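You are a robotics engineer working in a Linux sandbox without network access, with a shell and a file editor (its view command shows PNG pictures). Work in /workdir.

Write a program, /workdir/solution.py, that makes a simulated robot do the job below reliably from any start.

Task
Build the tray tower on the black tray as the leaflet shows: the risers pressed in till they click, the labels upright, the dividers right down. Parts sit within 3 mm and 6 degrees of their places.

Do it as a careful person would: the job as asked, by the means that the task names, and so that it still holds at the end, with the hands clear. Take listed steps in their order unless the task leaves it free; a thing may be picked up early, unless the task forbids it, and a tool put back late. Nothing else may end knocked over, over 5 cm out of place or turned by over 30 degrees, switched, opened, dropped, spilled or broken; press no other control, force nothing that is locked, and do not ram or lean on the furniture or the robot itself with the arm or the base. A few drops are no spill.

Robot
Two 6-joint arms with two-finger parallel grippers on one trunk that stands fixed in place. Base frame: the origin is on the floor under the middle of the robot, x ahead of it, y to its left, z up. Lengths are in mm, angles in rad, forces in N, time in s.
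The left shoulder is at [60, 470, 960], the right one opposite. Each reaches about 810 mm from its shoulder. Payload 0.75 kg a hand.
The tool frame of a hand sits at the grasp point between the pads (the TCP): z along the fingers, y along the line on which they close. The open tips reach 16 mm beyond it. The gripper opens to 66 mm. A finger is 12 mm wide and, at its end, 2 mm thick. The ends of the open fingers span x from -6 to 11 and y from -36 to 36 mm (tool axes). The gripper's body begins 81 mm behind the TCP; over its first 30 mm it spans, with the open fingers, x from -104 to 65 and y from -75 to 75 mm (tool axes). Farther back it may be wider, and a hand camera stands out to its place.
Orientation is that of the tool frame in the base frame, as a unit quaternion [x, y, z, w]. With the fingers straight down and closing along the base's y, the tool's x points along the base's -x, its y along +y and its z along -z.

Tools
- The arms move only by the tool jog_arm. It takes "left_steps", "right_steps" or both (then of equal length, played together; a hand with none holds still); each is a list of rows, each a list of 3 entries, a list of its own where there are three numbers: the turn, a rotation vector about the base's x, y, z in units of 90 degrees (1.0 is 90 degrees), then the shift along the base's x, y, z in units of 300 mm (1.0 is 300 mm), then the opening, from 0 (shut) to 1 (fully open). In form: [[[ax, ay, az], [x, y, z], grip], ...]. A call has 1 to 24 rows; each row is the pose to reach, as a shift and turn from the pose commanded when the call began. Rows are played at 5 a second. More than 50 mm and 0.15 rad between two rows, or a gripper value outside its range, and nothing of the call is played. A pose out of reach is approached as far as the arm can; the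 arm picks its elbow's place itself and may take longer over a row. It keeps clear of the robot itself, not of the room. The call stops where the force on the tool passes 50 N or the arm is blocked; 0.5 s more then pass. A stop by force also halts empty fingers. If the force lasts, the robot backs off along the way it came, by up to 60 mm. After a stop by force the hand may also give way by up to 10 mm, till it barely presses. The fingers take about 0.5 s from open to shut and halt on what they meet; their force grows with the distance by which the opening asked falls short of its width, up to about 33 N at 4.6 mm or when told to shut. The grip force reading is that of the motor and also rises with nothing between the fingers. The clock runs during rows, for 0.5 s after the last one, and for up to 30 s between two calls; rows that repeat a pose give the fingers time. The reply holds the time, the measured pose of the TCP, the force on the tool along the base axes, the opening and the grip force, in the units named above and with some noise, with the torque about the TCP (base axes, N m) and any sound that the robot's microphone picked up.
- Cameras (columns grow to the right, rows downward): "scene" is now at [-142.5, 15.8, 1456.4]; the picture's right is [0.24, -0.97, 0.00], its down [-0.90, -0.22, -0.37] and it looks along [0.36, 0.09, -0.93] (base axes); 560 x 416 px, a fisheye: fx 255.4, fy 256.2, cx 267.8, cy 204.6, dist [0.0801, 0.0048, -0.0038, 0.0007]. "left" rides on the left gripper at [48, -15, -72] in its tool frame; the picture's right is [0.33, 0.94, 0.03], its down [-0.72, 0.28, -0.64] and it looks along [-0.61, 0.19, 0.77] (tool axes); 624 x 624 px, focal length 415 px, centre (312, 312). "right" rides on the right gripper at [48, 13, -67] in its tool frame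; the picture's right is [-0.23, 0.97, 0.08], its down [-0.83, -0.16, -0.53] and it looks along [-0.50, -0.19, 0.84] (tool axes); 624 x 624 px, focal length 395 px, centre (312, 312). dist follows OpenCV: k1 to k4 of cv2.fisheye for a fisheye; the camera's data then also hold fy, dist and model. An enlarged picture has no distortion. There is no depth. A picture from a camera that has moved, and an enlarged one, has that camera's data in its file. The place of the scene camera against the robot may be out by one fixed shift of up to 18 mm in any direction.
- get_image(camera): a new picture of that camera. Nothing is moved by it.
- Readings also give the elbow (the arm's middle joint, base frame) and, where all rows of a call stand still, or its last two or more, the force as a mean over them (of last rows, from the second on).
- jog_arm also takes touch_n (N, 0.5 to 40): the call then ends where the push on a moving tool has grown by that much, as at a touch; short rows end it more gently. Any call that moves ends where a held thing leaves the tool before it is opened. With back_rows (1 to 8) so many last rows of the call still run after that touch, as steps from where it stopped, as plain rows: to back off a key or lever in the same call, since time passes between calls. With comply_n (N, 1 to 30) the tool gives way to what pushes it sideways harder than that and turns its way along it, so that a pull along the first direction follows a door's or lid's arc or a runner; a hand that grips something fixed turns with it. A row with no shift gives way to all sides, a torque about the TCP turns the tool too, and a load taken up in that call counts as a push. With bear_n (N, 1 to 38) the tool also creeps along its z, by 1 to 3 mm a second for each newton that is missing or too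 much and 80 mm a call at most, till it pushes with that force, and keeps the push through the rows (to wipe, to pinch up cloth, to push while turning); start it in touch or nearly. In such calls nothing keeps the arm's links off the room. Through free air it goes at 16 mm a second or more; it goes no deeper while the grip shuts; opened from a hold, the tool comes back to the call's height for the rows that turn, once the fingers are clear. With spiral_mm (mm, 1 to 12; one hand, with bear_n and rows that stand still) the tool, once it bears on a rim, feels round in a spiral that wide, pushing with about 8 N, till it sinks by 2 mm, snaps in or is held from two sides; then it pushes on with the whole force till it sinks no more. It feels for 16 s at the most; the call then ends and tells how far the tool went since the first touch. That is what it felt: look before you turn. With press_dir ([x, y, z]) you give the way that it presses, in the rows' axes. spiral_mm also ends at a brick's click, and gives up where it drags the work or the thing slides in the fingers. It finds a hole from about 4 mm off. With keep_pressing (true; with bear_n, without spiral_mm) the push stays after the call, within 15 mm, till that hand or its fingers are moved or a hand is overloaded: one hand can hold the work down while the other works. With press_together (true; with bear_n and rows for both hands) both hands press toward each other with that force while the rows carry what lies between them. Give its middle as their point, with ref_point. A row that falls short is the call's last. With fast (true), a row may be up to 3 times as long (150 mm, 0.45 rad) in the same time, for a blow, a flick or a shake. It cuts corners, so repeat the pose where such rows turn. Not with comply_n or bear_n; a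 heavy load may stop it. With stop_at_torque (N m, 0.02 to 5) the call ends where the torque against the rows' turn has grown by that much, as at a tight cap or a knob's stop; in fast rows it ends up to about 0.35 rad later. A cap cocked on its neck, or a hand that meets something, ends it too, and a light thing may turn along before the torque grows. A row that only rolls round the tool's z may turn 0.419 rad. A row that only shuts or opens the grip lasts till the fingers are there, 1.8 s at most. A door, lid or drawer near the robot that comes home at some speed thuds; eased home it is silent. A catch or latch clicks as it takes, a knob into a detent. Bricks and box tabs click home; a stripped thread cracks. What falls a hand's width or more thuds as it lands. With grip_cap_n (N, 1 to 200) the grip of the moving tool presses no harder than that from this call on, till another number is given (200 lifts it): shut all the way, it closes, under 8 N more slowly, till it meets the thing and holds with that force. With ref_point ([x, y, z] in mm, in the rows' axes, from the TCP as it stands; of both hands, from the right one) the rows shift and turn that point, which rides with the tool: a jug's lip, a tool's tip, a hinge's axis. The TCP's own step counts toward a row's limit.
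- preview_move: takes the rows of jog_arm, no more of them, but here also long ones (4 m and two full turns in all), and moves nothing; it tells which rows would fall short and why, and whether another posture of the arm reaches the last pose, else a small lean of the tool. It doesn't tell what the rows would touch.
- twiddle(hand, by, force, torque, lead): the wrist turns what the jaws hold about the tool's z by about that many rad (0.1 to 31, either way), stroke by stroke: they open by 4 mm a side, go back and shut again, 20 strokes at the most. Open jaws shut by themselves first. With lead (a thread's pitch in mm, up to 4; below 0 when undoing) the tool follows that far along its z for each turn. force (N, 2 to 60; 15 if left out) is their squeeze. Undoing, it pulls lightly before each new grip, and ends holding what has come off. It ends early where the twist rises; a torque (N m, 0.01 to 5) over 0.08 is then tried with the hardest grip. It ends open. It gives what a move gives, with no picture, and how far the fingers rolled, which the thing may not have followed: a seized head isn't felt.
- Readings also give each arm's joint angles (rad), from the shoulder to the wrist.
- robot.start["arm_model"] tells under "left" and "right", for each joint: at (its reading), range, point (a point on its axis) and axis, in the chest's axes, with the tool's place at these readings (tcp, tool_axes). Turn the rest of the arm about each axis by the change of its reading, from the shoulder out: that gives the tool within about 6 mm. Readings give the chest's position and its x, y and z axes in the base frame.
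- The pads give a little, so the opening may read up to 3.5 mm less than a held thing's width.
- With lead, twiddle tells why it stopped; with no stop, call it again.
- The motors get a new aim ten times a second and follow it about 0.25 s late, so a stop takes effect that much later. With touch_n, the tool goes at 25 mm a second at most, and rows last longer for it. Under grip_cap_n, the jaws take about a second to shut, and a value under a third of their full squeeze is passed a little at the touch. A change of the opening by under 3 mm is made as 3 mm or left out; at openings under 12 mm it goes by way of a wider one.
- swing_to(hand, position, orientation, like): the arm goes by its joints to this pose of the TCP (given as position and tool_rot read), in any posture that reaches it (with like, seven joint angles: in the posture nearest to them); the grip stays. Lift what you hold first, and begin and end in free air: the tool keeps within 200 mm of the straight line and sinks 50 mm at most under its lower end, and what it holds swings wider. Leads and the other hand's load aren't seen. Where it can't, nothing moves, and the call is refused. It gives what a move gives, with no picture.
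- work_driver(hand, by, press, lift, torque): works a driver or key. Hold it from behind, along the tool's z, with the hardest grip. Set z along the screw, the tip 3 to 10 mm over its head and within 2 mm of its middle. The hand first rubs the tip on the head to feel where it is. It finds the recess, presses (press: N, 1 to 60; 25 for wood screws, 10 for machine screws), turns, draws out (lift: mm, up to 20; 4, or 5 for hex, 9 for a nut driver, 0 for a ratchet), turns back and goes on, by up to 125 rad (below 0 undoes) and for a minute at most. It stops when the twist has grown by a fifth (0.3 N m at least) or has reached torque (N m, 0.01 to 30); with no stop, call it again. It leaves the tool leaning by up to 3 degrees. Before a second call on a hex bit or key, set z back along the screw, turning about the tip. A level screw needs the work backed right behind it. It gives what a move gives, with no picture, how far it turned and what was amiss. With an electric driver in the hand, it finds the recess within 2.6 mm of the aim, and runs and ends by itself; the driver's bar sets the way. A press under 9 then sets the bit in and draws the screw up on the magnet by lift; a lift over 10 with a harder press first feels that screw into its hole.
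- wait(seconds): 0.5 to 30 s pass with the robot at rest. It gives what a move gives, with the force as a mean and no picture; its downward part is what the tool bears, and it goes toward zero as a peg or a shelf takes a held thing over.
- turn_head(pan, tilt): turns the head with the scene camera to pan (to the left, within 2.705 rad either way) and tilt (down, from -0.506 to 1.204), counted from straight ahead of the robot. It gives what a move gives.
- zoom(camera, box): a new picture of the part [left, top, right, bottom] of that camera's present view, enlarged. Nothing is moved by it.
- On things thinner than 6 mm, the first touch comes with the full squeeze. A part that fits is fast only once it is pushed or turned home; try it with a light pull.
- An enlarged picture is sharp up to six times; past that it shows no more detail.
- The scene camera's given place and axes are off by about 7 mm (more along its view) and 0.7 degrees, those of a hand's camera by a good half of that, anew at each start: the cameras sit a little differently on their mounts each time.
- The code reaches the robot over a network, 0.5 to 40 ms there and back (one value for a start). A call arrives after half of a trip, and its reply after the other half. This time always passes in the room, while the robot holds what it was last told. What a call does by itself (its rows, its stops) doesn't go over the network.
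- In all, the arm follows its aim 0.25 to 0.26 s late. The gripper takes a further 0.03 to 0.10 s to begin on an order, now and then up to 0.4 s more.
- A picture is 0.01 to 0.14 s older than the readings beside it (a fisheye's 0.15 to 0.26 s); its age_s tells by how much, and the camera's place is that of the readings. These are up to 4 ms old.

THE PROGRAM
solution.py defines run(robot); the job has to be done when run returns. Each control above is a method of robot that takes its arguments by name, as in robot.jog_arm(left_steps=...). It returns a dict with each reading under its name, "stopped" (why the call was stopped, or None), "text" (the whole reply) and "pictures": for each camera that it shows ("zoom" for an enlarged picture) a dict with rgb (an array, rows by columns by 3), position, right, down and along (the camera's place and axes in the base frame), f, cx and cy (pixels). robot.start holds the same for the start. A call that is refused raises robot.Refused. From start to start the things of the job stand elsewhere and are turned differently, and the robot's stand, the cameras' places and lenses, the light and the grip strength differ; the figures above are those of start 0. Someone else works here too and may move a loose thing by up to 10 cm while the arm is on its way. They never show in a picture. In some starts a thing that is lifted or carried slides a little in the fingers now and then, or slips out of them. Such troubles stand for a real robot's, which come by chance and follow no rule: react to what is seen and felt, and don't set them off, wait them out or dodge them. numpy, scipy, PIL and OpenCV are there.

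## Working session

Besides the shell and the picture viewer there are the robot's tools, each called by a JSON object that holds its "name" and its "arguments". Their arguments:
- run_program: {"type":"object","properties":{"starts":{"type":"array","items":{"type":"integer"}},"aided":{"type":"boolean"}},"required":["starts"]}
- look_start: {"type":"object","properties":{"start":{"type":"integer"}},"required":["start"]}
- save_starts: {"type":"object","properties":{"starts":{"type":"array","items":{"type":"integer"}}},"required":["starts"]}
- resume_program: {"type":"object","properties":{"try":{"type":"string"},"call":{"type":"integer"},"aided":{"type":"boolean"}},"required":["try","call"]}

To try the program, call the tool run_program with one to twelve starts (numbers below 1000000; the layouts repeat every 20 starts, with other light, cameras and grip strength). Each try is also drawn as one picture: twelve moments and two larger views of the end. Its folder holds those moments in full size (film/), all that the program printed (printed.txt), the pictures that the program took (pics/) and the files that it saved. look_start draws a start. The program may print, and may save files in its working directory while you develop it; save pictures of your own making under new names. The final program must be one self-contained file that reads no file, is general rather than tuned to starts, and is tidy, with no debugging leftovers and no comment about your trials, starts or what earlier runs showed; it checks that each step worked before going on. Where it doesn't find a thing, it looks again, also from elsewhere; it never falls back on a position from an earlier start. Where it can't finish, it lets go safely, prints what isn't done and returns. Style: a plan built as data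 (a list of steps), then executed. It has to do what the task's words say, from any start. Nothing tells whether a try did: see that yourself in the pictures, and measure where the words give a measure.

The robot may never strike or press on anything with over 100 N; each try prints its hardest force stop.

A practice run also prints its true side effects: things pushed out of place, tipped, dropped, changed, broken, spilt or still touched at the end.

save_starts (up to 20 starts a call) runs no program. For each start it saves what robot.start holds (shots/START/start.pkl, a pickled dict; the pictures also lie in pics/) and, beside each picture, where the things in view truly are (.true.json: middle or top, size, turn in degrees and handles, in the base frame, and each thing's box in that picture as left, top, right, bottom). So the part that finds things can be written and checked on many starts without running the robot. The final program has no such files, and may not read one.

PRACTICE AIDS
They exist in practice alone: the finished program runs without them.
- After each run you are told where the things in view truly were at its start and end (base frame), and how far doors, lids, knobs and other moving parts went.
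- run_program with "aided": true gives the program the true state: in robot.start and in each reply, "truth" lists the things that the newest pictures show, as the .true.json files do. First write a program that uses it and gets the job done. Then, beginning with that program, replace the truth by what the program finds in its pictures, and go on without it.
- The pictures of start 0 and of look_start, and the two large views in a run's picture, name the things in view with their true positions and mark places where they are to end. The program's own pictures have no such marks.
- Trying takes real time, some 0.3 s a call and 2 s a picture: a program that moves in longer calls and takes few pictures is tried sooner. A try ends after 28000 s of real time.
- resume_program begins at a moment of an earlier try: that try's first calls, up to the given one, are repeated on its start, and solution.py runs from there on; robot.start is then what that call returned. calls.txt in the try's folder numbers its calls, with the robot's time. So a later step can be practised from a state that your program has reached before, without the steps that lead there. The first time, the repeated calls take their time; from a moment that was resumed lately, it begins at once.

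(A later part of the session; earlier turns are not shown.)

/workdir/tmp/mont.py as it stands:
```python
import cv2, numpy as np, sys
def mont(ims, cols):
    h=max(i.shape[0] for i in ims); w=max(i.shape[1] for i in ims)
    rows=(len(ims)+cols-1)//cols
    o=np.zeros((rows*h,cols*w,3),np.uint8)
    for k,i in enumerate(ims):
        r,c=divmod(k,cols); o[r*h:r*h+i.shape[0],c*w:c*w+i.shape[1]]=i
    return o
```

```bash
cd /workdir && cat src/d_kin.py src/e_world.py src/h_bench.py
```

```text
# ---------------------------------------------------------------------------
# Kinematics of one arm
# ---------------------------------------------------------------------------

class Chain:
    """Six joints: swing, shoulder, elbow, forearm roll, wrist and tool roll, counted alike for both arms."""
    AXES = np.array([Z, Y, Y, Z, Y, Z])
    MOVING = [0, 1, 3, 4, 5, 6]

    def __init__(self, model, chest):
        points = np.array(model["point"]) + chest
        self.shoulder = points[1]
        self.forearm = norm(points[5] - points[3])
        self.hand = norm(np.array(model["tcp"]) + chest - points[5])
        stated = np.array(model["axis"])[self.MOVING]
        rotation, self.signs = np.eye(3), np.ones(6)
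        for j, angle in enumerate(np.array(model["at"])[self.MOVING]):
            self.signs[j] = np.sign(stated[j] @ rotation @ self.AXES[j])
            rotation = rotation @ rotation_of(self.AXES[j] * angle * self.signs[j])
            if j == 1:
                self.upper = (rotation.T @ (points[3] - points[1])) * (1, 0, 1)
        self.crank = np.arctan2(self.upper[0], self.upper[2])
        self.limits = np.sort(np.array(model["range"])[self.MOVING] * self.signs[:, None])
        self.links = np.array([0 * Z, self.upper, self.forearm * Z, 0 * Z, 0 * Z, self.hand * Z])

    def forward(self, angles):
        """The tool's pose, and each joint's place and axis."""
        rotation, point, points, axes = np.eye(3), self.shoulder, [], []
        for axis, angle, link in zip(self.AXES, angles, self.links):
            points.append(point)
            axes.append(rotation @ axis)
            rotation = rotation @ rotation_of(axis * angle)
            point = point + rotation @ link
        return pose(rotation, point), np.array(points), np.array(axes)

    def jacobian(self, angles):
        tool, points, axes = self.forward(angles)
        return np.c_[np.cross(axes, tool[:3, 3] - points), axes].T

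    def inverse(self, tool):
        """Joint angles with the elbow up, for a pose or an array of them; out of reach, those of the straight arm."""
        x, y, z = np.moveaxis(tool[..., :3, 3] - self.hand * tool[..., :3, 2] - self.shoulder, -1, 0)
        upper, square = norm(self.upper), x * x + y * y + z * z
        bend = np.arccos(np.clip((square - upper ** 2 - self.forearm ** 2) / (2 * upper * self.forearm), -1, 1))
        lift = np.arctan2(self.forearm * np.sin(bend), upper + self.forearm * np.cos(bend))
        swing, shoulder, elbow = np.arctan2(y, x), np.arctan2(np.hypot(x, y), z) - lift - self.crank, bend + self.crank
        x, y, z = np.moveaxis(tool[..., :3, :3], (-2, -1), (0, 1))
        x, y = x * np.cos(swing) + y * np.sin(swing), y * np.cos(swing) - x * np.sin(swing)
        pitch = shoulder + elbow
        x, z = x * np.cos(pitch) - z * np.sin(pitch), z * np.cos(pitch) + x * np.sin(pitch)
        return np.stack([swing, shoulder, elbow, np.arctan2(y[2], x[2]),
                         np.arccos(np.clip(z[2], -1, 1)), np.arctan2(z[1], -z[0])], -1)

    def limbs(self, angles):
        """Frames at the shoulder and the elbow, with z along the upper arm and the forearm."""
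        _, points, axes = self.forward(angles)
        return [pose(np.c_[np.cross(axes[1], along), axes[1], along], point)
                for point, along in zip(points[1:3], unit(np.diff(points[1:4], axis=0)))]


# ---------------------------------------------------------------------------
# What is believed about the room: a tree of poses with one joint Gaussian over their errors
# ---------------------------------------------------------------------------

def doubt(x=0.0, y=0.0, z=0.0, roll=0.0, pitch=0.0, yaw=0.0):
    """Standard deviations of a pose, given in mm and degrees."""
    return np.array([x, y, z, roll * DEG, pitch * DEG, yaw * DEG])


def all_round(mm, degrees):
    return doubt(mm, mm, mm, degrees, degrees, degrees)


def flat(mm, degrees):
    return doubt(mm, mm, yaw=degrees)


def lever(arm):
    """Maps a twist about one point to the same twist about a point that lies the arm away from it."""
    return np.block([[np.eye(3), np.cross(np.eye(3), arm).T], [np.zeros((3, 3)), np.eye(3)]])


class Node:
    """A pose against a parent's, with six unknowns: a twist in the parent's axes."""

    def __init__(self, world, parent, local, sigma=doubt(), shape=None, name=""):
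        self.world, self.shape, self.name = world, shape, name
        self.span = world.enlist(self)
        self.put(parent, local, sigma)

    @property
    def scale(self):
        return 1.0

    def frame(self):
        if self.parent is None:
            return self.local
        return self.parent.frame() @ pose(self.local[:3, :3], self.local[:3, 3] * self.parent.scale)

    def sized(self, frame=None):
        """The map from the shape's own measures to the room, where it is or with its origin at a frame."""
        return (self.frame() if frame is None else frame) * (self.scale, self.scale, self.scale, 1)

    def put(self, parent, local, sigma):
        self.parent, self.local = parent, local
        self.world.covariance[self.span] = self.world.covariance[:, self.span] = 0
        self.loosen(sigma)

    def attach(self, parent, sigma=doubt(), frame=None):
        """Hands the node on to another parent, where it is or at a frame in the room."""
        local = inv(parent.frame()) @ (self.frame() if frame is None else frame)
        self.put(parent, pose(local[:3, :3], local[:3, 3] / parent.scale), sigma)

    def loosen(self, sigma, pivot=None):
        """Allows for a move of that size, turning about a point of the parent or its own origin."""
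        spread = np.diag(sigma) if pivot is None else lever(self.local[:3, 3] - pivot) * sigma
        self.world.covariance[self.span, self.span] += spread @ spread.T

    def correct(self, step):
        self.local = nudged(self.local, np.r_[step[:3] / (self.parent.scale if self.parent else 1), step[3:]])

    def influence(self, point):
        """The twist about a point of the room that each of the six unknowns brings about."""
        axes = self.parent.frame()[:3, :3] if self.parent else np.eye(3)
        return lever(point - self.frame()[:3, 3]) @ np.kron(np.eye(2), axes)

    def lineage(self):
        return [self] + (self.parent.lineage() if self.parent else [])

    def motion(self, point):
        """The same for all unknowns, of which the first is the kit's relative scale."""
        out = np.zeros((6, len(self.world.covariance)))
        for node in self.lineage():
            out[:, node.span] = node.influence(point)
            if isinstance(node.parent, Thing):
                out[:3, 0] += node.frame()[:3, 3] - node.parent.frame()[:3, 3]
        return out


class Thing(Node):
    """A piece of the kit; without a parent, it is not known where it is."""

    def __init__(self, world, kind):
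        super().__init__(world, None, pose(), shape=kind.shape, name=kind.name)
        self.kind, self.clicked, self.fitted = kind, False, False

    @property
    def scale(self):
        return self.world.scale

    def middle(self):
        return carry(self.sized(), self.shape.middle)

    def corners(self):
        return carry(self.sized(), self.shape.corners)

    def unsettle(self, times=1.0):
        """Allows for so many times the little that a thing may have moved unseen, in a hand or on its support."""
        if isinstance(self.parent.parent, Joints):
            self.loosen(times * doubt(0.7, 0.15, 0.7, 0.7, 1.5, 0.3), PINCH)
            return
        sigma = times * all_round(0.5, 0.5 / self.shape.radius / DEG)
        if isinstance(self.parent, Thing):
            self.loosen(sigma / 4 if self.fitted else sigma)
            self.parent.unsettle(times)
        else:
            self.loosen(sigma if self.kind.raised else sigma * (1, 1, 0, 0, 0, 1))


class Joints(Node):
    """An arm's tool against its base; the six unknowns are the errors of the joint readings."""

    def __init__(self, world, parent, chain, angles):
        self.chain, self.angles, self.offsets = chain, angles, np.zeros(6)
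        super().__init__(world, parent, chain.forward(angles)[0], np.array([1.3, 0.7, 0.7, 3.5, 2.8, 2.8]) * DEG)

    def correct(self, step):
        self.offsets = self.offsets + step
        self.local = self.chain.forward(self.angles + self.offsets)[0]

    def influence(self, point):
        return super().influence(point) @ self.chain.jacobian(self.angles + self.offsets)


class World:
    def __init__(self):
        self.scale, self.covariance, self.nodes = 1.0, np.array([[0.06 ** 2]]), []

    def enlist(self, node):
        self.nodes.append(node)
        self.covariance = np.pad(self.covariance, (0, 6))
        return slice(len(self.covariance) - 6, len(self.covariance))

    def bodies(self):
        return [node for node in self.nodes if node.shape and node.parent]

    def correct(self, step):
        self.scale *= 1 + step[0]
        for node in self.nodes:
            node.correct(step[node.span])

    def snapshot(self):
        return self.scale, self.covariance.copy(), [dict(vars(node)) for node in self.nodes]

    def restore(self, snapshot):
        self.scale, self.covariance = snapshot[0], snapshot[1].copy()
        for node, state in zip(self.nodes, snapshot[2]):
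            vars(node).update(state)


class Look:
    """Things fitted to shots, each a view and its camera's node. Nothing is believed till it is accepted."""
    UNITS = np.array([1, 1, 1, 60, 60, 60])

    def __init__(self, world, shots, things, tries=1500, hiding=None):
        self.world, self.things = world, things
        bodies = things + [body for body in (world.bodies() if hiding is None else hiding) if body not in things]
        slopes = np.array([[self.slope(camera, thing) for thing in things] for _, camera in shots])
        weighed = (slopes * self.UNITS[:, None]).reshape(-1, slopes.shape[-1])
        variances, axes = np.linalg.eigh(weighed @ world.covariance @ weighed.T)
        kept = variances >= min(0.03 ** 2, variances.max())
        self.gain = world.covariance @ weighed.T @ axes[:, kept] / np.sqrt(variances[kept])
        sights = [Sight(view, [body.shape for body in bodies],
                        self.arranger([inv(camera.frame()) @ body.sized() for body in bodies], slope @ self.gain),
                        len(things)) for (view, camera), slope in zip(shots, slopes)]
        self.fit = Fit(sights, kept.sum(), tries)

    @staticmethod
    def slope(camera, thing):
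        """How the thing seems to move before the camera with each unknown."""
        eye, place = camera.frame(), thing.frame()[:3, 3]
        out = thing.motion(place) - camera.motion(place)
        if isinstance(thing, Thing):
            out[:3, 0] -= place - eye[:3, 3]
        return np.kron(np.eye(2), eye[:3, :3].T) @ out

    @classmethod
    def spot(cls, camera, thing, slack):
        """Notes that a thing lies within some mm of the camera's ray on which it is believed to be."""
        world, ray = thing.world, unit(carry(inv(camera.frame()), thing.frame()[:3, 3]))
        slope = np.cross(np.eye(3), ray) @ cls.slope(camera, thing)[:3]
        shared = world.covariance @ slope.T
        world.covariance -= shared @ inv(slope @ shared + slack ** 2 * np.eye(3)) @ shared.T

    @staticmethod
    def arranger(frames, twists):
        return lambda x: [nudged(frame, twist) for frame, twist in zip(frames, twists @ x)] + frames[len(twists):]

    def tally(self, thing):
        """How many pixels of the thing's edges should show, and the share of them that does."""
        index = self.things.index(thing)
        seen = sum(sight.weight[sight.owner == index].sum() for sight in self.fit.sights)
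        found = sum(sight.weight[(sight.owner == index) & sight.found].sum() for sight in self.fit.sights)
        return seen, found / max(seen, 1.0)

    def follow(self):
        """Moves the belief to the fit without growing any surer."""
        self.world.correct(self.gain @ self.fit.x)

    def accept(self):
        self.follow()
        self.world.covariance -= self.gain @ (np.eye(len(self.fit.x)) - self.fit.covariance) @ self.gain.T


def observe(world, shots, things, tries=1500):
    """Fits things to shots, each also from farther off if it fits poorly. Tells whether all were recognised."""
    def fitted(chosen, count):
        Look(world, shots, chosen, count).follow()
        return Look(world, shots, chosen, tries=0)

    start, look = world.snapshot(), fitted(things, tries)
    for thing in things:
        share, before = look.tally(thing)[1], world.snapshot()
        if share < 0.75:
            thing.unsettle(6)
            if fitted([thing], 3000).fit.support > share + 0.08:
                look = Look(world, shots, things, tries=0)
            else:
                world.restore(before)
    if min(look.tally(thing)[1] for thing in things) < 0.35:
        world.restore(start)
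        return False
    look.accept()
    return True


# ---------------------------------------------------------------------------
# Finding the things on the table with the scene camera
# ---------------------------------------------------------------------------

Rest = namedtuple("Rest", "support height attitudes")
Guess = namedtuple("Guess", "score support frame")


def on_level(shot, pixels, z):
    """Where the rays of these pixels pass a height."""
    view, camera = shot
    eye = camera.frame()
    rays = view.rays(pixels) @ eye[:3, :3].T
    return eye[:3, 3] + rays * (z - eye[2, 3]) / np.minimum(rays[:, 2:], -0.01)


def pixels_of(shot, points):
    return shot[0].project(carry(inv(shot[1].frame()), points))


def owners(shot, bodies, pixels):
    """For each pixel the index of the body that it shows, -1 for none."""
    frames = [inv(shot[1].frame()) @ body.sized() for body in bodies]
    return first_hits(shot[0], [body.shape for body in bodies], frames, pixels)[1]


def around(point, reach):
    return point + reach * np.array([X, -X, Y, -Y, Z / 2])


class Bench:
    AREA = np.array([[180.0, -720.0], [900.0, 720.0]])      # the part of the table that the arms can reach

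    def __init__(self, robot, world):
        self.world, self.head = world, Head(robot, world)
        self.table = Node(world, None, shift(z=750), doubt(z=12), Shape("").box(0, 1200, -999, 999, -99, 0).finish())
        self.trunk = Node(world, None, pose(), shape=trunk())
        self.leaflet, self.clutter = Node(world, None, pose()), Node(world, None, pose())
        self.things = [Thing(world, kind) for kind in KIT]
        self.tower, = self.all(BLACK_TRAY)
        self.labels = self.colour = None
        self.tiles, self.shots = [], []

    def all(self, kind):
        return [thing for thing in self.things if thing.kind is kind]

    def obstacles(self):
        return [node for node in (self.table, self.trunk, self.leaflet, self.clutter) if node.shape] + self.world.bodies()

    def level(self):
        return self.table.frame()[2, 3]

    def look_round(self):
        """Takes overlapping pictures of the middle, the left and the right of the table, and notes its colour."""
        self.tiles = [self.head.shoot(list(product((300, 850), sides, [self.level()])))
                      for sides in ((-430, 430), (100, 800), (-720, -100))]
        self.shots = []
        grid = list(product(range(350, 650, 10), range(-400, 700, 10), [self.level()]))
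        colours = np.concatenate([View.sample(tile[0].soft, pixels_of(tile, grid))[tile[0].inside(pixels_of(tile, grid))]
                                  for tile in self.tiles[:2]])
        self.colour = np.median(colours[colours.sum(1) >= np.median(colours.sum(1))], axis=0)

    def close_up(self, points):
        """An enlarged picture that holds the points; one of this survey serves again."""
        for shot in self.shots:
            if shot[0].inside(pixels_of(shot, points), 6).all():
                return shot
        self.shots.append(self.head.shoot(points))
        self.shots.sort(key=lambda shot: -shot[0].focal)
        return max(self.shots, key=lambda shot: shot[0].inside(pixels_of(shot, points), 6).sum())

    def guesses(self, shot, thing, rest, allowed):
        """The poses at rest in which the thing's outline best meets the picture's edges."""
        view, eye, shape = shot[0], inv(shot[1].frame()), thing.shape
        pixels = np.argwhere(view.mask(shape.material, self.colour))[:, ::-1]
        stride = max(1, int(np.clip(shape.radius / 20, 1.5, 8) * view.focal / 900))
        pixels = pixels[(pixels % stride == 0).all(1)]
        middles = np.array([carry(thing.sized(attitude), shape.middle) for attitude in rest.attitudes])
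        places = on_level(shot, pixels, carry(rest.support.sized(), rest.height * Z)[2] + middles[0, 2])
        keep = ((places[:, :2] > self.AREA[0]) & (places[:, :2] < self.AREA[1])).all(1) & allowed(places)
        if self.leaflet.shape:
            keep &= (carry(inv(self.leaflet.local), places)[:, 0] < 0) | (owners(shot, [self.leaflet], pixels) < 0)
        alike = [body for body in self.world.bodies() if body.shape.material == shape.material and body is not thing]
        for aside in (-2, 0, 2) if alike else ():
            keep &= owners(shot, alike, pixels + (aside, 0)) < 0
        places, found = places[keep], []
        cells = np.round((places[:, :2] - places[:1, :2]) / 400) @ (1, 10)
        for cell, (attitude, middle) in product(np.unique(cells), zip(rest.attitudes, middles)):
            origins = places[cells == cell] - middle
            frame = eye @ thing.sized(shift(*origins.mean(0)) @ attitude)
            sight = Sight(view, [shape], lambda _: [frame], 1)
            sight.select(None, 150)
            if len(sight.rows) > 10 and view.inside(view.project(carry(frame, shape.corners))).mean() > 0.7:
                scores = sight.closeness(sight.shifted((origins - origins.mean(0)) @ eye[:3, :3].T), stride / 2 + 1)
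                found += [Guess(scores[i] / sight.weight.sum(), rest.support, shift(*origins[i]) @ attitude)
                          for i in np.argsort(-scores)[:12]]
        return found

    def best_guesses(self, shots, thing, rests, allowed, apart, count):
        """The best few guesses that lie some mm apart."""
        guesses = [guess for shot, rest in product(shots, rests) for guess in self.guesses(shot, thing, rest, allowed)]
        best = []
        for guess in sorted(guesses, key=lambda guess: -guess.score):
            if len(best) < count and all(norm((guess.frame - other.frame) * (40, 40, 40, 1)) > apart for other in best):
                best.append(guess)
        return best

    def merit(self, look, shot):
        """The share of a fitted thing's edges that show and are not the edges of another known thing."""
        if not look.fit.sights:
            return 0.0
        sight, eye = look.fit.sights[0], shot[1].frame()[:3, 3]
        others = [carry(body.sized(), body.shape.contour(carry(inv(body.sized()), eye))[:, :3])
                  for body in self.things if body.parent and body not in look.things]
        fresh = KDTree(pixels_of(shot, np.concatenate(others))).query(sight.pixels)[0] > 2 if others else True
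        return sight.weight @ (sight.found & fresh) / (sight.weight @ np.where(fresh | ~sight.found, 1, 0.5) + 15)

    def try_guesses(self, shot, thing, guesses, least=0.6):
        """Fits the thing from each guess and keeps the best fit, if it is a good one."""
        before, best = self.world.snapshot(), None
        slack = 2 + thing.shape.radius / 40
        for guess in guesses:
            thing.attach(guess.support, flat(500, min(8.0, 1.6 * slack / thing.shape.radius / DEG)), guess.frame)
            Look.spot(shot[1], thing, slack)
            Look(self.world, [shot], [thing]).follow()
            look = Look(self.world, [shot], [thing], tries=0)
            look.accept()
            merit = self.merit(look, shot)
            if merit > least:
                best, least = self.world.snapshot(), merit
            self.world.restore(before)
        self.world.restore(best or before)
        return best is not None

    def search_near(self, thing, rests, spot, reach, allowed=None, least=0.6):
        shot = self.close_up(around(spot, reach + thing.shape.radius))
        allowed = allowed or (lambda places: norm((places - spot)[:, :2], axis=1) < reach)
        apart = max(8.0, np.median(thing.shape.high - thing.shape.low) / 4)
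        return self.try_guesses(shot, thing, self.best_guesses([shot], thing, rests, allowed, apart, 5), least)

    def search(self, thing, rests):
        for guess in self.best_guesses(self.tiles, thing, rests, lambda _: True, 130, 5):
            if self.search_near(thing, rests, carry(thing.sized(guess.frame), thing.shape.middle), 30):
                return True
        return False

    @staticmethod
    def headings(kind, whole=False):
        span = 2 * np.pi / (1 if whole else len(kind.turns))
        return [turn(Z, yaw) for yaw in np.arange(0, span - 0.01, min(15 * DEG, 14 / kind.shape.radius))]

    def search_rack(self, riser):
        rack, = self.all(RACK)
        if not rack.parent:
            return False
        shot = self.close_up(around(rack.middle() + 30 * Z, 115))
        taken = [other.frame()[:3, 3] for other in self.all(RISER) if other.parent] + [np.zeros(3)]
        feet = carry(rack.sized(), [(x, y, RISER.raised) for x, y in RACK_HOLES])
        for foot in sorted(feet, key=norm):
            if norm(taken - foot, axis=1).min() > 12 and self.try_guesses(shot, riser, [Guess(1, self.table, shift(*foot))], 0.5):
                return True
        return self.search_near(riser, [Rest(self.table, RISER.raised, [pose()])], rack.middle() + 30 * Z, 77,
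                                lambda places: rack.shape.distance(carry(inv(rack.sized()), places) * (1, 1, 0)) < 20, 0.4)

    def find(self, thing):
        kind, thing.shape = thing.kind, thing.kind.stored
        if kind is RISER:
            return self.search_rack(thing)
        return self.search(thing, [Rest(self.table, kind.raised, self.headings(kind))])

    def patches(self, view, material):
        _, _, stats, centres = cv2.connectedComponentsWithStats(view.mask(material, self.colour))
        return centres[1:][stats[1:, cv2.CC_STAT_AREA] > 12]

    def read_leaflet(self):
        """Finds the leaflet by its drawings of the two labels and the blue tray; the upper label comes first."""
        shot, record = self.tiles[0], 12.0
        drawn = np.array([on_leaflet(158.8, 224.3), on_leaflet(58.2, 136.1), on_leaflet(359.5, 227.0)])
        outline = (drawn - drawn.mean(0)) @ (1, 1j, 0)
        for labels in permutations((GREEN_LABEL, RED_LABEL)):
            patches = [self.patches(shot[0], kind.shape.material) for kind in (*labels, BLUE_TRAY)]
            for *pixels, size in product(*patches, np.arange(0.8, 1.3, 0.005)):
                points = on_level(shot, np.array(pixels), self.level() + size * drawn[:, 2:])
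                seen = (points - points.mean(0)) @ (1, 1j, 0)
                yaw = np.angle(np.vdot(outline, seen))
                miss = norm(seen - size * np.exp(1j * yaw) * outline)
                if miss < record and abs(yaw) < 45 * DEG:
                    record, self.labels, self.leaflet.shape = miss, labels, leaflet(size)
                    self.leaflet.local = shift(*points.mean(0)) @ turn(Z, yaw) @ shift(*-size * drawn.mean(0))

    def find_clutter(self):
        """Puts a post over each wooden foot that is not the kit's."""
        shape, found = Shape(""), [thing for thing in self.things if thing.parent]
        for tile in self.tiles[1:]:
            mask = cv2.morphologyEx(tile[0].mask("wood", self.colour), cv2.MORPH_OPEN, np.ones((3, 3)))
            count, blobs = cv2.connectedComponents(mask)
            for k in range(1, count):
                points = on_level(tile, np.argwhere(blobs == k)[:, ::-1], self.level() + 8)
                (x0, y0, _), (x1, y1, _) = points.min(0) - 4, points.max(0) + 4
                apart = all(thing.shape.distance(carry(inv(thing.sized()), points)).min() > 4 + 3 * thing.kind.raised
                            for thing in found)
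                if apart and len(points) > 30 and max(x1 - x0, y1 - y0) < 150 and 200 < x1 < 900:
                    shape.box(x0, x1, y0, y1, self.level(), self.level() + 68)
        self.clutter.shape = shape.finish() if shape.solids else None

    def survey(self):
        self.look_round()
        self.read_leaflet()
        for thing in self.things * 2:
            if not thing.parent:
                self.find(thing)
        self.find_clutter()
```

```bash
cd /workdir && cat src/i_plan.py; cat tmp/lg.sh tmp/pr.sh tmp/sub.py; ls tmp exp
```

```text
# ---------------------------------------------------------------------------
# Where an arm has room, and which grasps take a part to its place
# ---------------------------------------------------------------------------

HOVER = 45.0

Stance = namedtuple("Stance", "cost frame")
Hold = namedtuple("Hold", "arm grasp")
NO_STANCE = Stance(np.inf, None)


def hand_shapes(tool, opening):
    """The shapes of a hand, each with its frame and the mm that it must keep off things."""
    return [(PALM, tool, 3.0)] + [(shape, tool @ shift(y=side * opening / 2), 0.0) for shape, side in zip(FINGERS, (1, -1))]


class Room:
    """Shapes at frames, for asking how near an arm would come to them."""
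    SIGHT = 15.0

    def __init__(self, placed):
        self.points = np.concatenate([carry(frame, shape.wires) for shape, frame in placed if shape.radius < 600])
        self.planes = np.concatenate([shape.planes @ inv(frame) * norm(frame[:, 0]) for shape, frame in placed])
        self.counts = np.concatenate([shape.counts for shape, _ in placed])

    def gap(self, shape, frame):
        points = carry(inv(frame), self.points[abs(self.points[:, 1] - carry(frame, shape.middle)[1]) < shape.radius + 25])
        points = points[((points > shape.low - self.SIGHT) & (points < shape.high + self.SIGHT)).all(1)]
        return min(distances(carry(frame, shape.corners), self.planes, self.counts).min(),
                   shape.distance(points).min(initial=self.SIGHT))

    def hand_gap(self, tool, opening):
        return min(self.gap(shape, frame) - margin for shape, frame, margin in hand_shapes(tool, opening))

    def arm_gap(self, arm, angles, opening, held=None):
        tool = arm.tool_at(angles)
        gaps = [self.hand_gap(tool, opening)]
        if gaps[0] > 0:
            gaps += [self.gap(shape, frame) - 3 for shape, frame in zip(LIMBS, arm.chain.limbs(angles))]
            gaps += [self.gap(held.shape, held.sized(tool @ held.local))] if held else []
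        return min(gaps)

    def stance(self, hold, part, frame, turns):
        """The best of a part's look-alike turns for a hand that comes straight down on it where it has that frame."""
        arm, grasp = hold
        tools = frame @ turns @ grasp.frame(part.scale)
        postures = arm.solve(np.stack([shift(z=height) @ tools for height in (0, HOVER / 3, HOVER)], 1))
        strains, best = arm.strain(postures, grasp.LEEWAY / 40).mean(1), NO_STANCE
        for k in np.argsort(strains):
            if strains[k] >= best.cost - 0.05:
                break
            gaps = (self.arm_gap(arm, angles, grasp.opening) + grasp.LEEWAY for angles in postures[k])
            gap = next(gaps)
            if gap > 0 and strains[k] + max(0, 5 - gap) / 10 < best.cost and min(gaps) > 0:
                best = Stance(strains[k] + max(0, 5 - gap) / 10, turns[k])
        return best

    def passable(self, arm, start, end, ends):
        """Whether the arm has room to spare from one posture to another; near the ends of its way, less will do."""
        postures = arm.ramp(start, end, 18.0)
        for k in np.random.default_rng(0).permutation(len(postures)):
            spare = min(11.0, norm(arm.tool_at(postures[k])[:3, 3] - ends, axis=1).min() / 3 - 6)
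            if self.arm_gap(arm, postures[k], arm.opening, arm.held) < spare:
                return False
        return True

    def way(self, arm, goal):
        """Postures that lead to the goal: straight, or by way of one or two that are higher and drawn in."""
        tools = [arm.hand.frame(), arm.tool_at(goal)]
        ends, random = np.array(tools)[:, :3, 3], np.random.default_rng(0)

        def aside(tool, rise, back):
            return arm.solve(shift(*rise * Z - back * unit((tool[:3, 3] - arm.chain.shoulder) * (1, 1, 0))) @ tool)

        ways = [[]]
        for rise, back in sorted(product((0, 35, 70, 110, 160, 220), (0, 50, 110, 180)), key=sum)[1:]:
            first, last = (aside(tool, rise, back) for tool in tools)
            ways += [[first], [last], [aside(arm.tool_at((arm.angles + goal) / 2), rise, back)], [first, last]]
        for _ in range(150):
            rises, backs = random.uniform(0, 220, 3), random.uniform(-30, (100, 250, 100))
            middle = aside(arm.tool_at(arm.angles + random.uniform(0, 1, 6) * (goal - arm.angles)), rises[1], backs[1])
            ways.append([aside(tools[0], rises[0], backs[0]), middle, aside(tools[1], rises[2], backs[2])])
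        for way in ways:
            if all(np.isfinite(arm.strain(via)) for via in way) and all(
                    self.passable(arm, *leg, ends) for leg in zip([arm.angles] + way, way + [goal])):
                return way + [goal]
        raise Trouble(f"the {arm.name} arm finds no free way")


class Planner:
    HANDOVER = 2.0

    def __init__(self, bench, arms):
        self.bench, self.world, self.arms = bench, bench.world, arms
        self.matches = {}

    def room(self, *absent):
        """The room without the given nodes and all that hangs on them."""
        return Room([(node.shape, node.sized()) for node in self.bench.obstacles()
                     if not set(absent) & set(node.lineage())])

    def still_room(self, *absent):
        return self.room(*[arm.base for arm in self.arms], *absent)

    def pressing(self, part, seat):
        """The best hold and stance for pressing a part home, near where it stands highest."""
        room, best = self.still_room(), (np.inf, None, None)
        turns = part.kind.turns if part.kind is RISER else part.kind.turns[:1]
        costs = {grasp: grasp.cost - seat.misfit(part, grasp.point)[2] / 2 for grasp in part.kind.presses}
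        for grasp, arm in product(sorted(costs, key=costs.get), self.arms):
            if costs[grasp] < best[0]:
                stance = room.stance(Hold(arm, grasp), part, part.frame(), turns)
                if costs[grasp] + stance.cost < best[0]:
                    best = costs[grasp] + stance.cost, Hold(arm, grasp), stance
        if best[1] is None:
            raise Trouble(f"no hand can press the {part.name}")
        return best[1:]

    def match(self, part, given, taken):
        """The turn of the part's look-alike frame that gives two hands the most room on it, and that room."""
        key = (given, taken)
        if key not in self.matches:
            giver = given.frame(part.scale)
            room = Room([(shape, frame) for shape, frame, _ in hand_shapes(giver, given.opening)])
            turns = [pose(), turn(Z, np.pi)][:len(part.kind.turns)]
            spin = min(turns, key=lambda spin: (spin @ taken.frame(part.scale))[:3, 2] @ giver[:3, 2])
            taker = spin @ taken.frame(part.scale)
            gap = room.hand_gap(taker, taken.opening)
            if gap > 0:
                gap = min(gap, room.hand_gap(taker @ shift(z=-20), taken.opening),
                          room.hand_gap(shift(*20 * giver[:3, 2]) @ taker, taken.opening),
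                          2 * Room([(part.shape, part.sized(pose()))]).hand_gap(taker, taken.opening))
            self.matches[key] = spin, gap
        return self.matches[key]

    def meeting(self, room, part, giver, taker):
        """The cost and the giver's pose of the best handover, low over the tower."""
        spin, gap = self.match(part, giver.grasp, taker.grasp)
        if gap < 4 - giver.grasp.LEEWAY:
            return NO_STANCE
        grips = giver.grasp.frame(part.scale), spin @ taker.grasp.frame(part.scale)
        left = giver.arm.side * unit(carry(grips[0], -200 * Z) - carry(grips[1], -200 * Z))
        ahead = unit(np.cross(grips[0][:3, 2] + grips[1][:3, 2], left))
        centred = inv(pose(np.c_[ahead, left, np.cross(ahead, left)], (grips[0] + grips[1])[:3, 3] / 2))
        tower = self.bench.tower.frame()[:3, 3]
        choices = np.array(list(product((-140, -70, 0), (-60, 0, 60), (110, 160, 220, 290), (-20, 0, 20), (0, -20))))
        frames = np.array([shift(tower[0] + x, y, tower[2] + z) @ turn(Z, yaw * DEG) @ turn(Y, pitch * DEG) @ centred
                           for x, y, z, yaw, pitch in choices])
        postures = [np.stack([hold.arm.solve(frames @ grip @ shift(z=-back)) for back in (0, HOVER)], 1)
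                    for hold, grip in zip((giver, taker), grips)]
        costs = (giver.arm.strain(postures[0]) + taker.arm.strain(postures[1])).mean(1) / 2
        costs += (choices[:, 2] - choices[:, 0] + abs(choices[:, 1] - tower[1])) / 600
        for k in np.argsort(costs)[:np.isfinite(costs).sum()]:
            if room.gap(part.shape, part.sized(frames[k])) > 12 and all(
                    room.arm_gap(hold.arm, angles[k, 0], hold.grasp.opening) > 10
                    for hold, angles in zip((giver, taker), postures)):
                return Stance(costs[k] + max(0, 10 - gap) / 10, frames[k] @ grips[0])
        return NO_STANCE

    def route(self, part, place):
        """The cost of taking a part to a place, and the holds, one after another, each with its stance.

        Holds are the nodes of a graph. Its edges get hopeful costs first and are checked as they turn up on
        the cheapest path.
        """
        grasps, turns = list(part.kind.grasps), part.kind.turns
        holds = [Hold(arm, grasp) for arm in self.arms for grasp in grasps]
        holds += [Hold(arm, PresentGrasp(arm)) for arm in self.arms if arm.held is part]
        source, sink, held = len(holds), len(holds) + 1, len(holds) % 2
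        room, bare = self.still_room(), self.still_room(part)
        ends = {source: (room, part.frame()), sink: (bare, place)}

        def hope(hold, end):
            return hold.arm.strain(hold.arm.solve(ends[end][1] @ turns @ hold.grasp.frame(part.scale)), 0.07).min()

        def check(before, after):
            if before == source and held:
                return Stance(0.0, None)
            if before in ends or after in ends:
                space, frame = ends[max(before, after)]
                return space.stance(holds[min(before, after)], part, frame, turns)
            return self.meeting(bare, part, holds[before], holds[after])

        sides, own = np.array([(hold.arm.side, hold.grasp.cost + 0.01) for hold in holds]).T
        fixed = np.full((sink + 1, sink + 1), np.inf)
        fixed[:source, :source] = np.where(sides != sides[:, None], self.HANDOVER + own, np.inf)
        fixed[:source, sink] = [0.01 if hold.grasp.seats else np.inf for hold in holds]
        fixed[source, held * (source - 1):source] = own[held * (source - 1):]
        costs, stances = fixed.copy(), {}
        costs[:source, :source] += 0.5
        costs[:source, sink] += [hope(hold, sink) for hold in holds]
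        costs[source, :source] += [0 if held else hope(hold, source) for hold in holds]
        while True:
            totals, before = dijkstra(costs, indices=source, return_predecessors=True)
            if np.isinf(totals[sink]):
                return np.inf, []
            edges = [(before[sink], sink)]
            while edges[0][0] != source:
                edges.insert(0, (before[edges[0][0]], edges[0][0]))
            edge = next((edge for edge in [edges[-1]] + edges if edge not in stances), None)
            if edge is None:
                return totals[sink], [(holds[min(after, before) if after == sink else after], stances[before, after])
                                      for before, after in edges]
            stances[edge] = check(*edge)
            costs[edge] = fixed[edge] + stances[edge].cost
#!/bin/bash
# lg.sh run from to : compact log
sed -n "$2,$3p" /workdir/runs/$1/log.txt | sed -E 's/ +/ /g; s/\[ /[/g; s/ \]/]/g; s/\. / /g; s/\.\]/]/g; s/ [0-9.]+s$//; s/^ \[[a-z ]+ true/ T/; s/ bear [0-9]+/ b/; s/ off / /; s/est-true/d/' | awk '/^ (b|T|grip|misfit) /{printf "%s;", $0; next} {printf "\n%s", $0}' | sed -E 's/ F \[[-0-9.]+ [-0-9.]+ ([-0-9.]+)\]/ F\1/g'
#!/bin/bash
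# pr.sh run k before after : log round the k-th PRINT
n=$(grep -n "^PRINT" /workdir/runs/$1/log.txt | sed -n "$2p" | cut -d: -f1); /workdir/tmp/lg.sh $1 $((n>$3?n-$3:1)) $((n+${4:-0})); echo
def sub(f,a,b):
    f='/workdir/'+f; s=open(f).read(); assert a in s,(f,a); open(f,'w').write(s.replace(a,b,1))
def between(f,a,b,new):
    f='/workdir/'+f; s=open(f).read(); i=s.index(a); j=s.index(b,i) if b else len(s); open(f,'w').write(s[:i]+new+s[j:])
exp:
common.py
e1.py
e2.py
e3.py
e4.py
e5.py

tmp:
a.png
a.txt
b.png
b.txt
ba.py
ba_f.py
ba_t.log
ba_t.py
c.png
dev.py
fake.py
lg.sh
m.py
m0.png
m1.png
mont.py
o.png
pr.sh
pshapes.py
pt.pkl
sub.py
t1.py
t10.py
t11.py
t12.py
t13.py
t14.py
t15.py
t2.py
t3.py
t4.py
t5.py
t6.py
t7.py
t8.py
t9.py
```

```bash
cd /workdir && cat src/c_vision.py; cat tmp/dev.py
```

```text
# ---------------------------------------------------------------------------
# Pictures, and fitting shapes to their edges
# ---------------------------------------------------------------------------

# Weights on log red, green and blue that are higher on a material than around it.
TINTS = {
    "black": (-0.33, -0.34, -0.33),
    "blue": (-1.0, 0.0, 1.0),
    "red": (1.0, -1.0, 0.0),
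    "green": (-1.0, 1.0, 0.0),
    "teal": (-1.0, 0.7, 0.3),
    "orange": (1.1, -0.7, -0.3),
    "wood": (1.0, 0.0, -1.0),
}

# Bounds on a material's log brightness, log red over green and log blue over green, against the table's.
COLOURS = {
    "black": ((-3.0, -0.25, -0.12), (-0.7, 0.2, 0.3)),
    "white": ((-0.45, -0.12, -0.12), (0.6, 0.12, 0.15)),
    "steel": ((-1.3, -0.25, -0.25), (0.3, 0.25, 0.35)),
    "blue": ((-3.0, -2.0, 0.3), (0.5, -0.15, 2.0)),
    "red": ((-3.0, 0.5, -0.45), (0.5, 3.0, 0.6)),
    "green": ((-3.0, -2.0, -2.0), (0.5, -0.2, -0.1)),
    "teal": ((-3.0, -2.0, -0.35), (0.5, -0.17, 0.35)),
    "orange": ((-3.0, 0.33, -3.0), (0.5, 1.3, -0.2)),
    "wood": ((-1.5, 0.07, -0.7), (0.3, 0.38, -0.15)),
}


class View:
    """An undistorted picture with its camera's data and its edges."""
    BINS = 16

    def __init__(self, picture):
        self.rgb = np.asarray(picture["rgb"])
        self.size = np.array(self.rgb.shape[1::-1])
        self.focal = float(picture["f"])
        self.centre = np.array([picture["cx"], picture["cy"]]) - 0.5
        axes = np.c_[picture["right"], picture["down"], picture["along"]]
        self.stated = pose(Rotation.from_matrix(axes).as_matrix(), picture["position"])
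        self.fine = cv2.GaussianBlur(self.rgb.astype(np.float32), (0, 0), 0.6)
        self.soft = cv2.GaussianBlur(self.rgb.astype(np.float32), (0, 0), 1.0)
        self.logs = np.log(self.soft + 12)
        self.grain = max(0.15, float(np.median(norm(np.diff(self.fine[::3], axis=1), axis=2))))
        self.maps = {}

    def project(self, points):
        return points[..., :2] / np.maximum(points[..., 2:], 1.0) * self.focal + self.centre

    def rays(self, pixels):
        return np.c_[(pixels - self.centre) / self.focal, np.ones(len(pixels))]

    def inside(self, pixels, margin=0):
        return ((pixels >= margin) & (pixels <= self.size - 1 - margin)).all(-1)

    @staticmethod
    def sample(image, pixels):
        grid = pixels.reshape(len(pixels), -1, 2).astype(np.float32)
        values = cv2.remap(image, grid, None, cv2.INTER_LINEAR, borderMode=cv2.BORDER_REPLICATE)
        return values.reshape(pixels.shape[:-1] + image.shape[2:])

    def mask(self, material, table):
        """The pixels that may show a material, given the table's colour."""
        red, green, blue = np.moveaxis(np.log((self.soft + 4) / (table + 4)), 2, 0)
        traits = np.dstack([(red + green + blue) / 3, red - green, blue - green])
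        return cv2.inRange(traits, *COLOURS[material])

    def edge_distances(self, material):
        """For each direction, every pixel's distance to the next edge that bounds the material that way.

        Without a material any edge counts, whichever of its sides is the brighter.
        """
        if material not in self.maps:
            image = self.logs @ np.float32(TINTS[material])[:, None] if material else np.sqrt(self.soft + 12)
            gx, gy = (cv2.Sobel(image, cv2.CV_32F, *order, scale=1 / 8).reshape(image.shape)
                      for order in ((1, 0), (0, 1)))
            best = (gx * gx + gy * gy).argmax(2)[..., None]
            gx, gy = (np.take_along_axis(g, best, 2)[..., 0] for g in (gx, gy))
            floor = max(0.015 if material else 0.04, 2.0 * np.median(np.hypot(gx, gy)[::3, ::3]))
            edges = cv2.Canny(np.int16(gx * 50 / floor), np.int16(gy * 50 / floor), 50, 100, L2gradient=True)
            rows, columns = np.nonzero(edges)
            facing = np.arctan2(gy[rows, columns], gx[rows, columns])
            planes = []
            for k in range(self.BINS if material else self.BINS // 2):
                agree = np.cos(facing - k * 2 * np.pi / self.BINS)
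                chosen = (agree if material else abs(agree)) > np.cos(22 * DEG)
                blank = np.ones(edges.shape, np.uint8)
                blank[rows[chosen], columns[chosen]] = 0
                far = cv2.distanceTransform(blank, cv2.DIST_L2, 3)
                planes.append(np.pad(np.uint8(np.minimum(far, 127) * 2)[1:-1, 1:-1], 1, constant_values=255))
            self.maps[material] = np.array(planes)
        return self.maps[material]


def first_hits(view, shapes, frames, pixels):
    """For each pixel the depth and index of the first shape on its ray, -1 where there is none."""
    rays = view.rays(pixels)
    depth, owner = np.full(len(rays), np.inf), np.full(len(rays), -1)

    def within(corners, chosen):
        if corners[:, 2].max() < 1:
            return chosen[:0]
        if corners[:, 2].min() < 1:
            return chosen
        box, at = view.project(corners), pixels[chosen]
        return chosen[((at >= box.min(0)) & (at <= box.max(0))).all(1)]

    for index, (shape, frame) in enumerate(zip(shapes, frames)):
        near = within(carry(frame, shape.corners), np.arange(len(rays)))
        if not len(near):
            continue
        back = inv(frame)
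        for corners, planes in shape.solids:
            chosen = within(carry(frame, corners), near)
            if not len(chosen):
                continue
            slope = (planes[:, :3] @ back[:3, :3]) @ rays[chosen].T + 1e-12
            cut = -(planes[:, :3] @ back[:3, 3] + planes[:, 3] + 0.05)[:, None] / slope
            enter = np.where(slope < 0, cut, -np.inf).max(0)
            hit = (enter < np.where(slope > 0, cut, np.inf).min(0)) & (enter > 0) & (enter < depth[chosen])
            depth[chosen[hit]], owner[chosen[hit]] = enter[hit], index
    return depth, owner


class Sight:
    """What one picture should show: shapes, of which the first few are matched and the rest only hide them.

    arrange(x) gives the shapes' frames in the camera's axes for the unknowns x.
    """

    def __init__(self, view, shapes, arrange, matched):
        self.view, self.shapes, self.arrange, self.matched = view, shapes, arrange, matched

    def select(self, x, most=2500):
        """Chooses the edge samples that are in plain view."""
        view, frames = self.view, self.arrange(x)
        rows = [shape.contour(inv(frame)[:3, 3]) for shape, frame in zip(self.shapes[:self.matched], frames)]
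        self.owner = np.concatenate([np.full(len(r), i) for i, r in enumerate(rows)])
        self.rows = np.concatenate(rows)
        self.sign = np.ones(len(self.rows))
        points, pixels, normals, lengths = self.image_of(frames)
        keep = np.nonzero((points[:, 2] > 15) & view.inside(pixels, 4) & (lengths > 0.25))[0]
        stride = 1 + len(keep) // most
        keep = keep[::stride]
        keep = keep[first_hits(view, self.shapes, frames, pixels[keep])[0] > points[keep, 2] - 0.4]
        beside = np.r_[pixels[keep] + 1.2 * normals[keep], pixels[keep] - 1.2 * normals[keep]]
        materials = np.array([shape.material for shape in self.shapes] + [""])
        ahead, behind = materials[first_hits(view, self.shapes, frames, beside)[1]].reshape(2, -1)
        self.rows, self.owner = self.rows[keep], self.owner[keep]
        own = materials[self.owner]
        self.outline = (ahead == own) != (behind == own)
        self.sign = np.where(ahead == own, 1.0, -1.0)
        other = np.where(ahead == own, behind, ahead)
        tinted = self.outline & np.isin(own, list(TINTS)) & ~np.isin(other, ("steel", "robot"))
        self.tint = np.where(tinted, own, "")
        self.length = np.minimum(lengths[keep], 8.0) * stride
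        self.weight = self.length * np.where(self.outline | (own == "white"), 1.0, 0.4)

    def placed(self, frames):
        frames = np.array(frames[:self.matched])[self.owner]
        return np.einsum("nij,nj->ni", frames[:, :3, :3], self.rows[:, :3]) + frames[:, :3, 3], frames

    def image_of(self, frames):
        points, each = self.placed(frames)
        pixels = self.view.project(points)
        steps = np.einsum("nij,nj->ni", each[:, :3, :3], self.rows[:, 3:6])
        steps = (self.view.project(points + 0.01 * steps) - pixels) * 100
        return points, pixels, unit(steps[:, ::-1] * (-1, 1)) * self.sign[:, None], norm(steps, axis=1)

    def linearise(self, x):
        _, self.pixels, self.normals, _ = self.image_of(self.arrange(x))
        moved = [self.view.project(self.placed(self.arrange(x + step))[0]) for step in np.eye(len(x)) * 1e-3]
        self.motion = (np.stack(moved, -1) - self.pixels[..., None]) * 1e3

    def closeness(self, places, tolerance):
        """The weight of the samples that lie near a fitting edge, for each of many guesses.

        places(chosen, axis) gives a pixel coordinate for each guess and each chosen sample.
        """
        view, total = self.view, 0.0
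        worth = np.float32(1 / (1 + (np.arange(256) / 2 / tolerance) ** 2))
        worth[255] = 0.25
        stride = max(1, len(self.rows) // 250)
        for material in np.unique(self.tint):
            chosen = np.nonzero(self.tint == material)[0][::stride]
            maps = view.edge_distances(material)
            facing = np.arctan2(self.normals[chosen, 1], self.normals[chosen, 0])
            index = np.int32(np.round(facing * view.BINS / (2 * np.pi))) % len(maps)
            for axis in (1, 0):
                at = np.clip(places(chosen, axis) + 0.5, 0, int(view.size[axis]) - 1)
                index = index * np.int32(view.size[axis]) + at.astype(np.int32)
            total = total + worth.take(maps.take(index)) @ np.float32(self.weight[chosen]) * stride
        return total

    def stepped(self, steps):
        """The places of the samples after small steps in the unknowns."""
        steps, motion, pixels = np.float32(steps), np.float32(self.motion), np.float32(self.pixels)
        return lambda chosen, axis: steps @ motion[chosen, axis].T + pixels[chosen, axis]

    def shifted(self, shifts):
        """The places of the samples after shifts of any size along the camera's axes."""
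        points, _, self.normals, _ = self.image_of(self.arrange(None))
        points = np.float32(points.T)[:, None] + np.float32(shifts.T)[:, :, None]
        pixels = points[:2] / points[2] * self.view.focal + np.float32(self.view.centre)[:, None, None]
        return lambda chosen, axis: pixels[axis][:, chosen]

    def match(self, tolerance):
        """For each sample, how far along its normal the picture's edge lies and how clear that edge is."""
        view, reach = self.view, np.arange(-5.0, 5.01, 0.5)
        across = self.pixels[:, None] + reach[:, None] * self.normals[:, None]
        along = (self.normals[:, ::-1] * (-1, 1))[:, None]
        profile = np.mean([view.sample(view.fine, across + k * along) for k in (-2, -1, 0, 1, 2)], axis=0)
        slope = norm(profile[:, 3:] - profile[:, :-3], axis=2) / 1.5
        rise = np.log((profile[:, 3:] + 12) / (profile[:, :-3] + 12))
        fitting = np.ones(slope.shape, bool)
        for material in set(self.tint) - {""}:
            fitting[self.tint == material] = rise[self.tint == material] @ TINTS[material] > 0
        before, at, after = slope[:, :-2], slope[:, 1:-1], slope[:, 2:]
        offsets = reach[2:-3] + 0.25 + 0.25 * (after - before) / np.maximum(2 * at - before - after, 1e-6)
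        clear = at ** 2 / (at ** 2 + (1.2 * view.grain + 1.0) ** 2)
        clear *= (at >= before) & (at > after) & fitting[:, 1:-1]
        best = (clear * at ** 0.5 / (1 + (offsets / tolerance) ** 2)).argmax(1)[:, None]
        self.clear = np.take_along_axis(clear, best, 1)[:, 0]
        self.offset = np.clip(np.take_along_axis(offsets, best, 1)[:, 0], -5, 5)


class Fit:
    """The unknowns x, standard normal beforehand, that lay the shapes of the sights on the pictures' edges."""
    TRUST = 80.0

    def __init__(self, sights, size, tries=1500, start=None):
        self.x = np.zeros(size) if start is None else np.array(start, float)
        self.covariance, self.support, self.seen = np.eye(size), 0.0, 0.0
        self.sights = sights
        if tries and self.prepare():
            self.search(tries)
        if self.prepare():
            self.refine()

    def prepare(self):
        for sight in self.sights:
            sight.select(self.x)
        self.sights = [sight for sight in self.sights if len(sight.rows) > 4]
        for sight in self.sights:
            sight.linearise(self.x)
        return bool(self.sights)

    def search(self, tries):
        """Draws guesses at random and scatters the best of them again, ever more narrowly."""
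        random, size = np.random.default_rng(0), len(self.x)
        total = sum(sight.weight.sum() for sight in self.sights)
        metric = sum(np.einsum("n,nai,naj->ij", s.weight, s.motion, s.motion) for s in self.sights) / total
        gains, axes = np.linalg.eigh(metric)
        gains = np.sqrt(np.maximum(gains, 1e-9))
        steps = np.r_[np.zeros((1, size)), random.normal(size=(2 * tries, size)) * 1.2]
        spread = max(gains.max() / 3, 1.5)
        while True:
            score = sum(s.closeness(s.stepped(steps), np.clip(spread, 1.2, 8.0)) for s in self.sights) / total
            best = steps[np.argsort(0.5 * ((steps + self.x) ** 2).sum(1) - self.TRUST * score)[:30]]
            if spread < 0.7:
                break
            spread *= 0.7
            scatter = random.normal(size=(tries // 2, size)) * np.minimum(spread / gains, 0.5)
            steps = np.r_[best, best[np.arange(len(scatter)) % len(best)] + scatter @ axes.T]
        self.x = self.x + best[0]

    def refine(self):
        for tolerance in (2.0, 1.3, 1.0, 0.8):
            slopes, offsets, weights = [], [], []
            for sight in self.sights:
                if tolerance < 2:
                    sight.linearise(self.x)
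                sight.match(1.5 * tolerance)
                slopes.append(np.einsum("na,nai->ni", sight.normals, sight.motion))
                offsets.append(sight.offset)
                weights.append(sight.weight * sight.clear / (8 + sight.weight.sum() / 300))
            slopes, offsets, weights = map(np.concatenate, (slopes, offsets, weights))
            step = np.zeros(len(self.x))
            for _ in range(4):
                robust = weights / (1 + ((offsets - slopes @ step) / tolerance) ** 2) ** 2
                self.covariance = inv(np.eye(len(step)) + (slopes.T * robust) @ slopes)
                step = self.covariance @ ((slopes.T * robust) @ offsets - self.x)
            self.x = self.x + step
        for sight in self.sights:
            left = sight.offset - np.einsum("na,nai->ni", sight.normals, sight.motion) @ step
            sight.found = (abs(left) < 1.0) & (sight.clear > 0.5)
        self.seen = sum(sight.weight.sum() for sight in self.sights)
        self.support = sum(sight.weight @ sight.found for sight in self.sights) / self.seen
import sys,pickle,json,glob,time,os
sys.path.insert(0,'/workdir/tmp')
from mont import mont
for f in sorted(glob.glob('/workdir/src/[a-y]_*.py')): exec(compile(open(f).read(),f,'exec'))
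np.set_printoptions(precision=2,suppress=True,linewidth=200)
def loadrec(d):
    R=pickle.load(open(d+'/rec.pkl','rb'))
    for r in R: r['dir']=d
    return R
def viewof(r): return View(dict(r['cam'],rgb=cv2.imread(f"{r['dir']}/{r['name']}.png")[:,:,::-1].copy()))
def loadpic(f):
    c=json.load(open(f[:-4]+'.json')); c['rgb']=cv2.imread(f)[:,:,::-1].copy(); return c
def tpose(t): return shift(*t['centre'][:2],t['foot_top_z'][0])@turn(Z,(t['yaw']+90)*DEG)
def draw(s,x=None,k=1.5,gam=0.7,text='',crop=None):
    im=np.uint8(255*(s.view.rgb[:,:,::-1]/255.)**gam)
    im=cv2.resize(im,None,fx=k,fy=k,interpolation=cv2.INTER_CUBIC)
    if x is not None: s.select(x); s.linearise(x); s.found=np.ones(len(s.rows),bool)
    for p,f,o in zip(s.pixels,s.found,s.outline):
        cv2.circle(im,tuple(np.int32(((p+.5)*k-.5)*16)),14,((0,255,0) if o else (0,255,255)) if f else (0,0,255),-1,cv2.LINE_AA,4)
    if crop and len(s.pixels):
        c=np.int32(np.clip((s.pixels.min(0)+s.pixels.max(0))/2*k,crop/2,s.view.size*k-crop/2)); im=im[c[1]-crop//2:c[1]+crop//2,c[0]-crop//2:c[0]+crop//2].copy()
    cv2.putText(im,text,(4,16),0,0.55,(255,0,255),2)
    return im
def SID(s): return None if s is None else (s.material,len(s.solids),tuple(s.low.round(0)),tuple(s.high.round(0)))
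_SH={}
KINDS=list({k.name:k for k in KIT}.values())
def shape_for(sid,name):
    if sid is None: return None
    m,n,lo,hi=sid[:4]
    for k in KINDS:
        if k.name==name: return k.stored if len(sid)>4 and sid[4]<len(k.shape.edges) else k.shape
    return min([PALM]+FINGERS+LIMBS,key=lambda s:norm(s.low-lo)+norm(s.high-hi))
def loadlook(f):
    D=pickle.load(open(f,'rb')); w=World(); w.scale=D['scale']; w.covariance=np.float64(D['cov'])
    N=w.nodes=[object.__new__(globals()[s['cls']]) for s in D['nodes']]
    st=pickle.load(open('/workdir/shots/1/start.pkl','rb')); sides=['left','right']
    for n,s in zip(N,D['nodes']):
        vars(n).update(s); n.world=w; n.parent=None if s['parent'] is None else N[s['parent']]; n.shape=shape_for(s['sid'],s['name'])
        if 'KINDS' in globals(): n.kind=next((k for k in KINDS if s['name'].startswith(k.name)),None)
        if s['cls']=='Joints': n.chain=Chain(st['arm_model'][sides.pop(0)],np.array([0,0,960.]))
    shots=[]
    for s in D['shots']:
        T=s['stated']; shots.append((View(dict(rgb=cv2.imdecode(s['png'],1),f=s['f'],cx=s['centre'][0]+.5,cy=s['centre'][1]+.5,right=T[:3,0],down=T[:3,1],along=T[:3,2],position=T[:3,3])),N[s['cam']]))
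    w.truth=D['truth']
    return w,shots,[N[i] for i in D['things']]
def wire(view,cam,bodies,k=1.,gam=.6):
    im=cv2.resize(np.uint8(255*(view.rgb[:,:,::-1]/255.)**gam),None,fx=k,fy=k,interpolation=cv2.INTER_CUBIC)
    for b in bodies:
        F=inv(cam.frame())@b.sized()
        for c,_ in b.shape.solids:
            p=carry(F,c)
            if p[:,2].min()>5: cv2.polylines(im,[np.int32(cv2.convexHull(np.float32((view.project(p)+.5)*k-.5))*8)],True,(0,255,0) if b.shape.material=='robot' else (255,0,255),1,cv2.LINE_AA,3)
    return im
```

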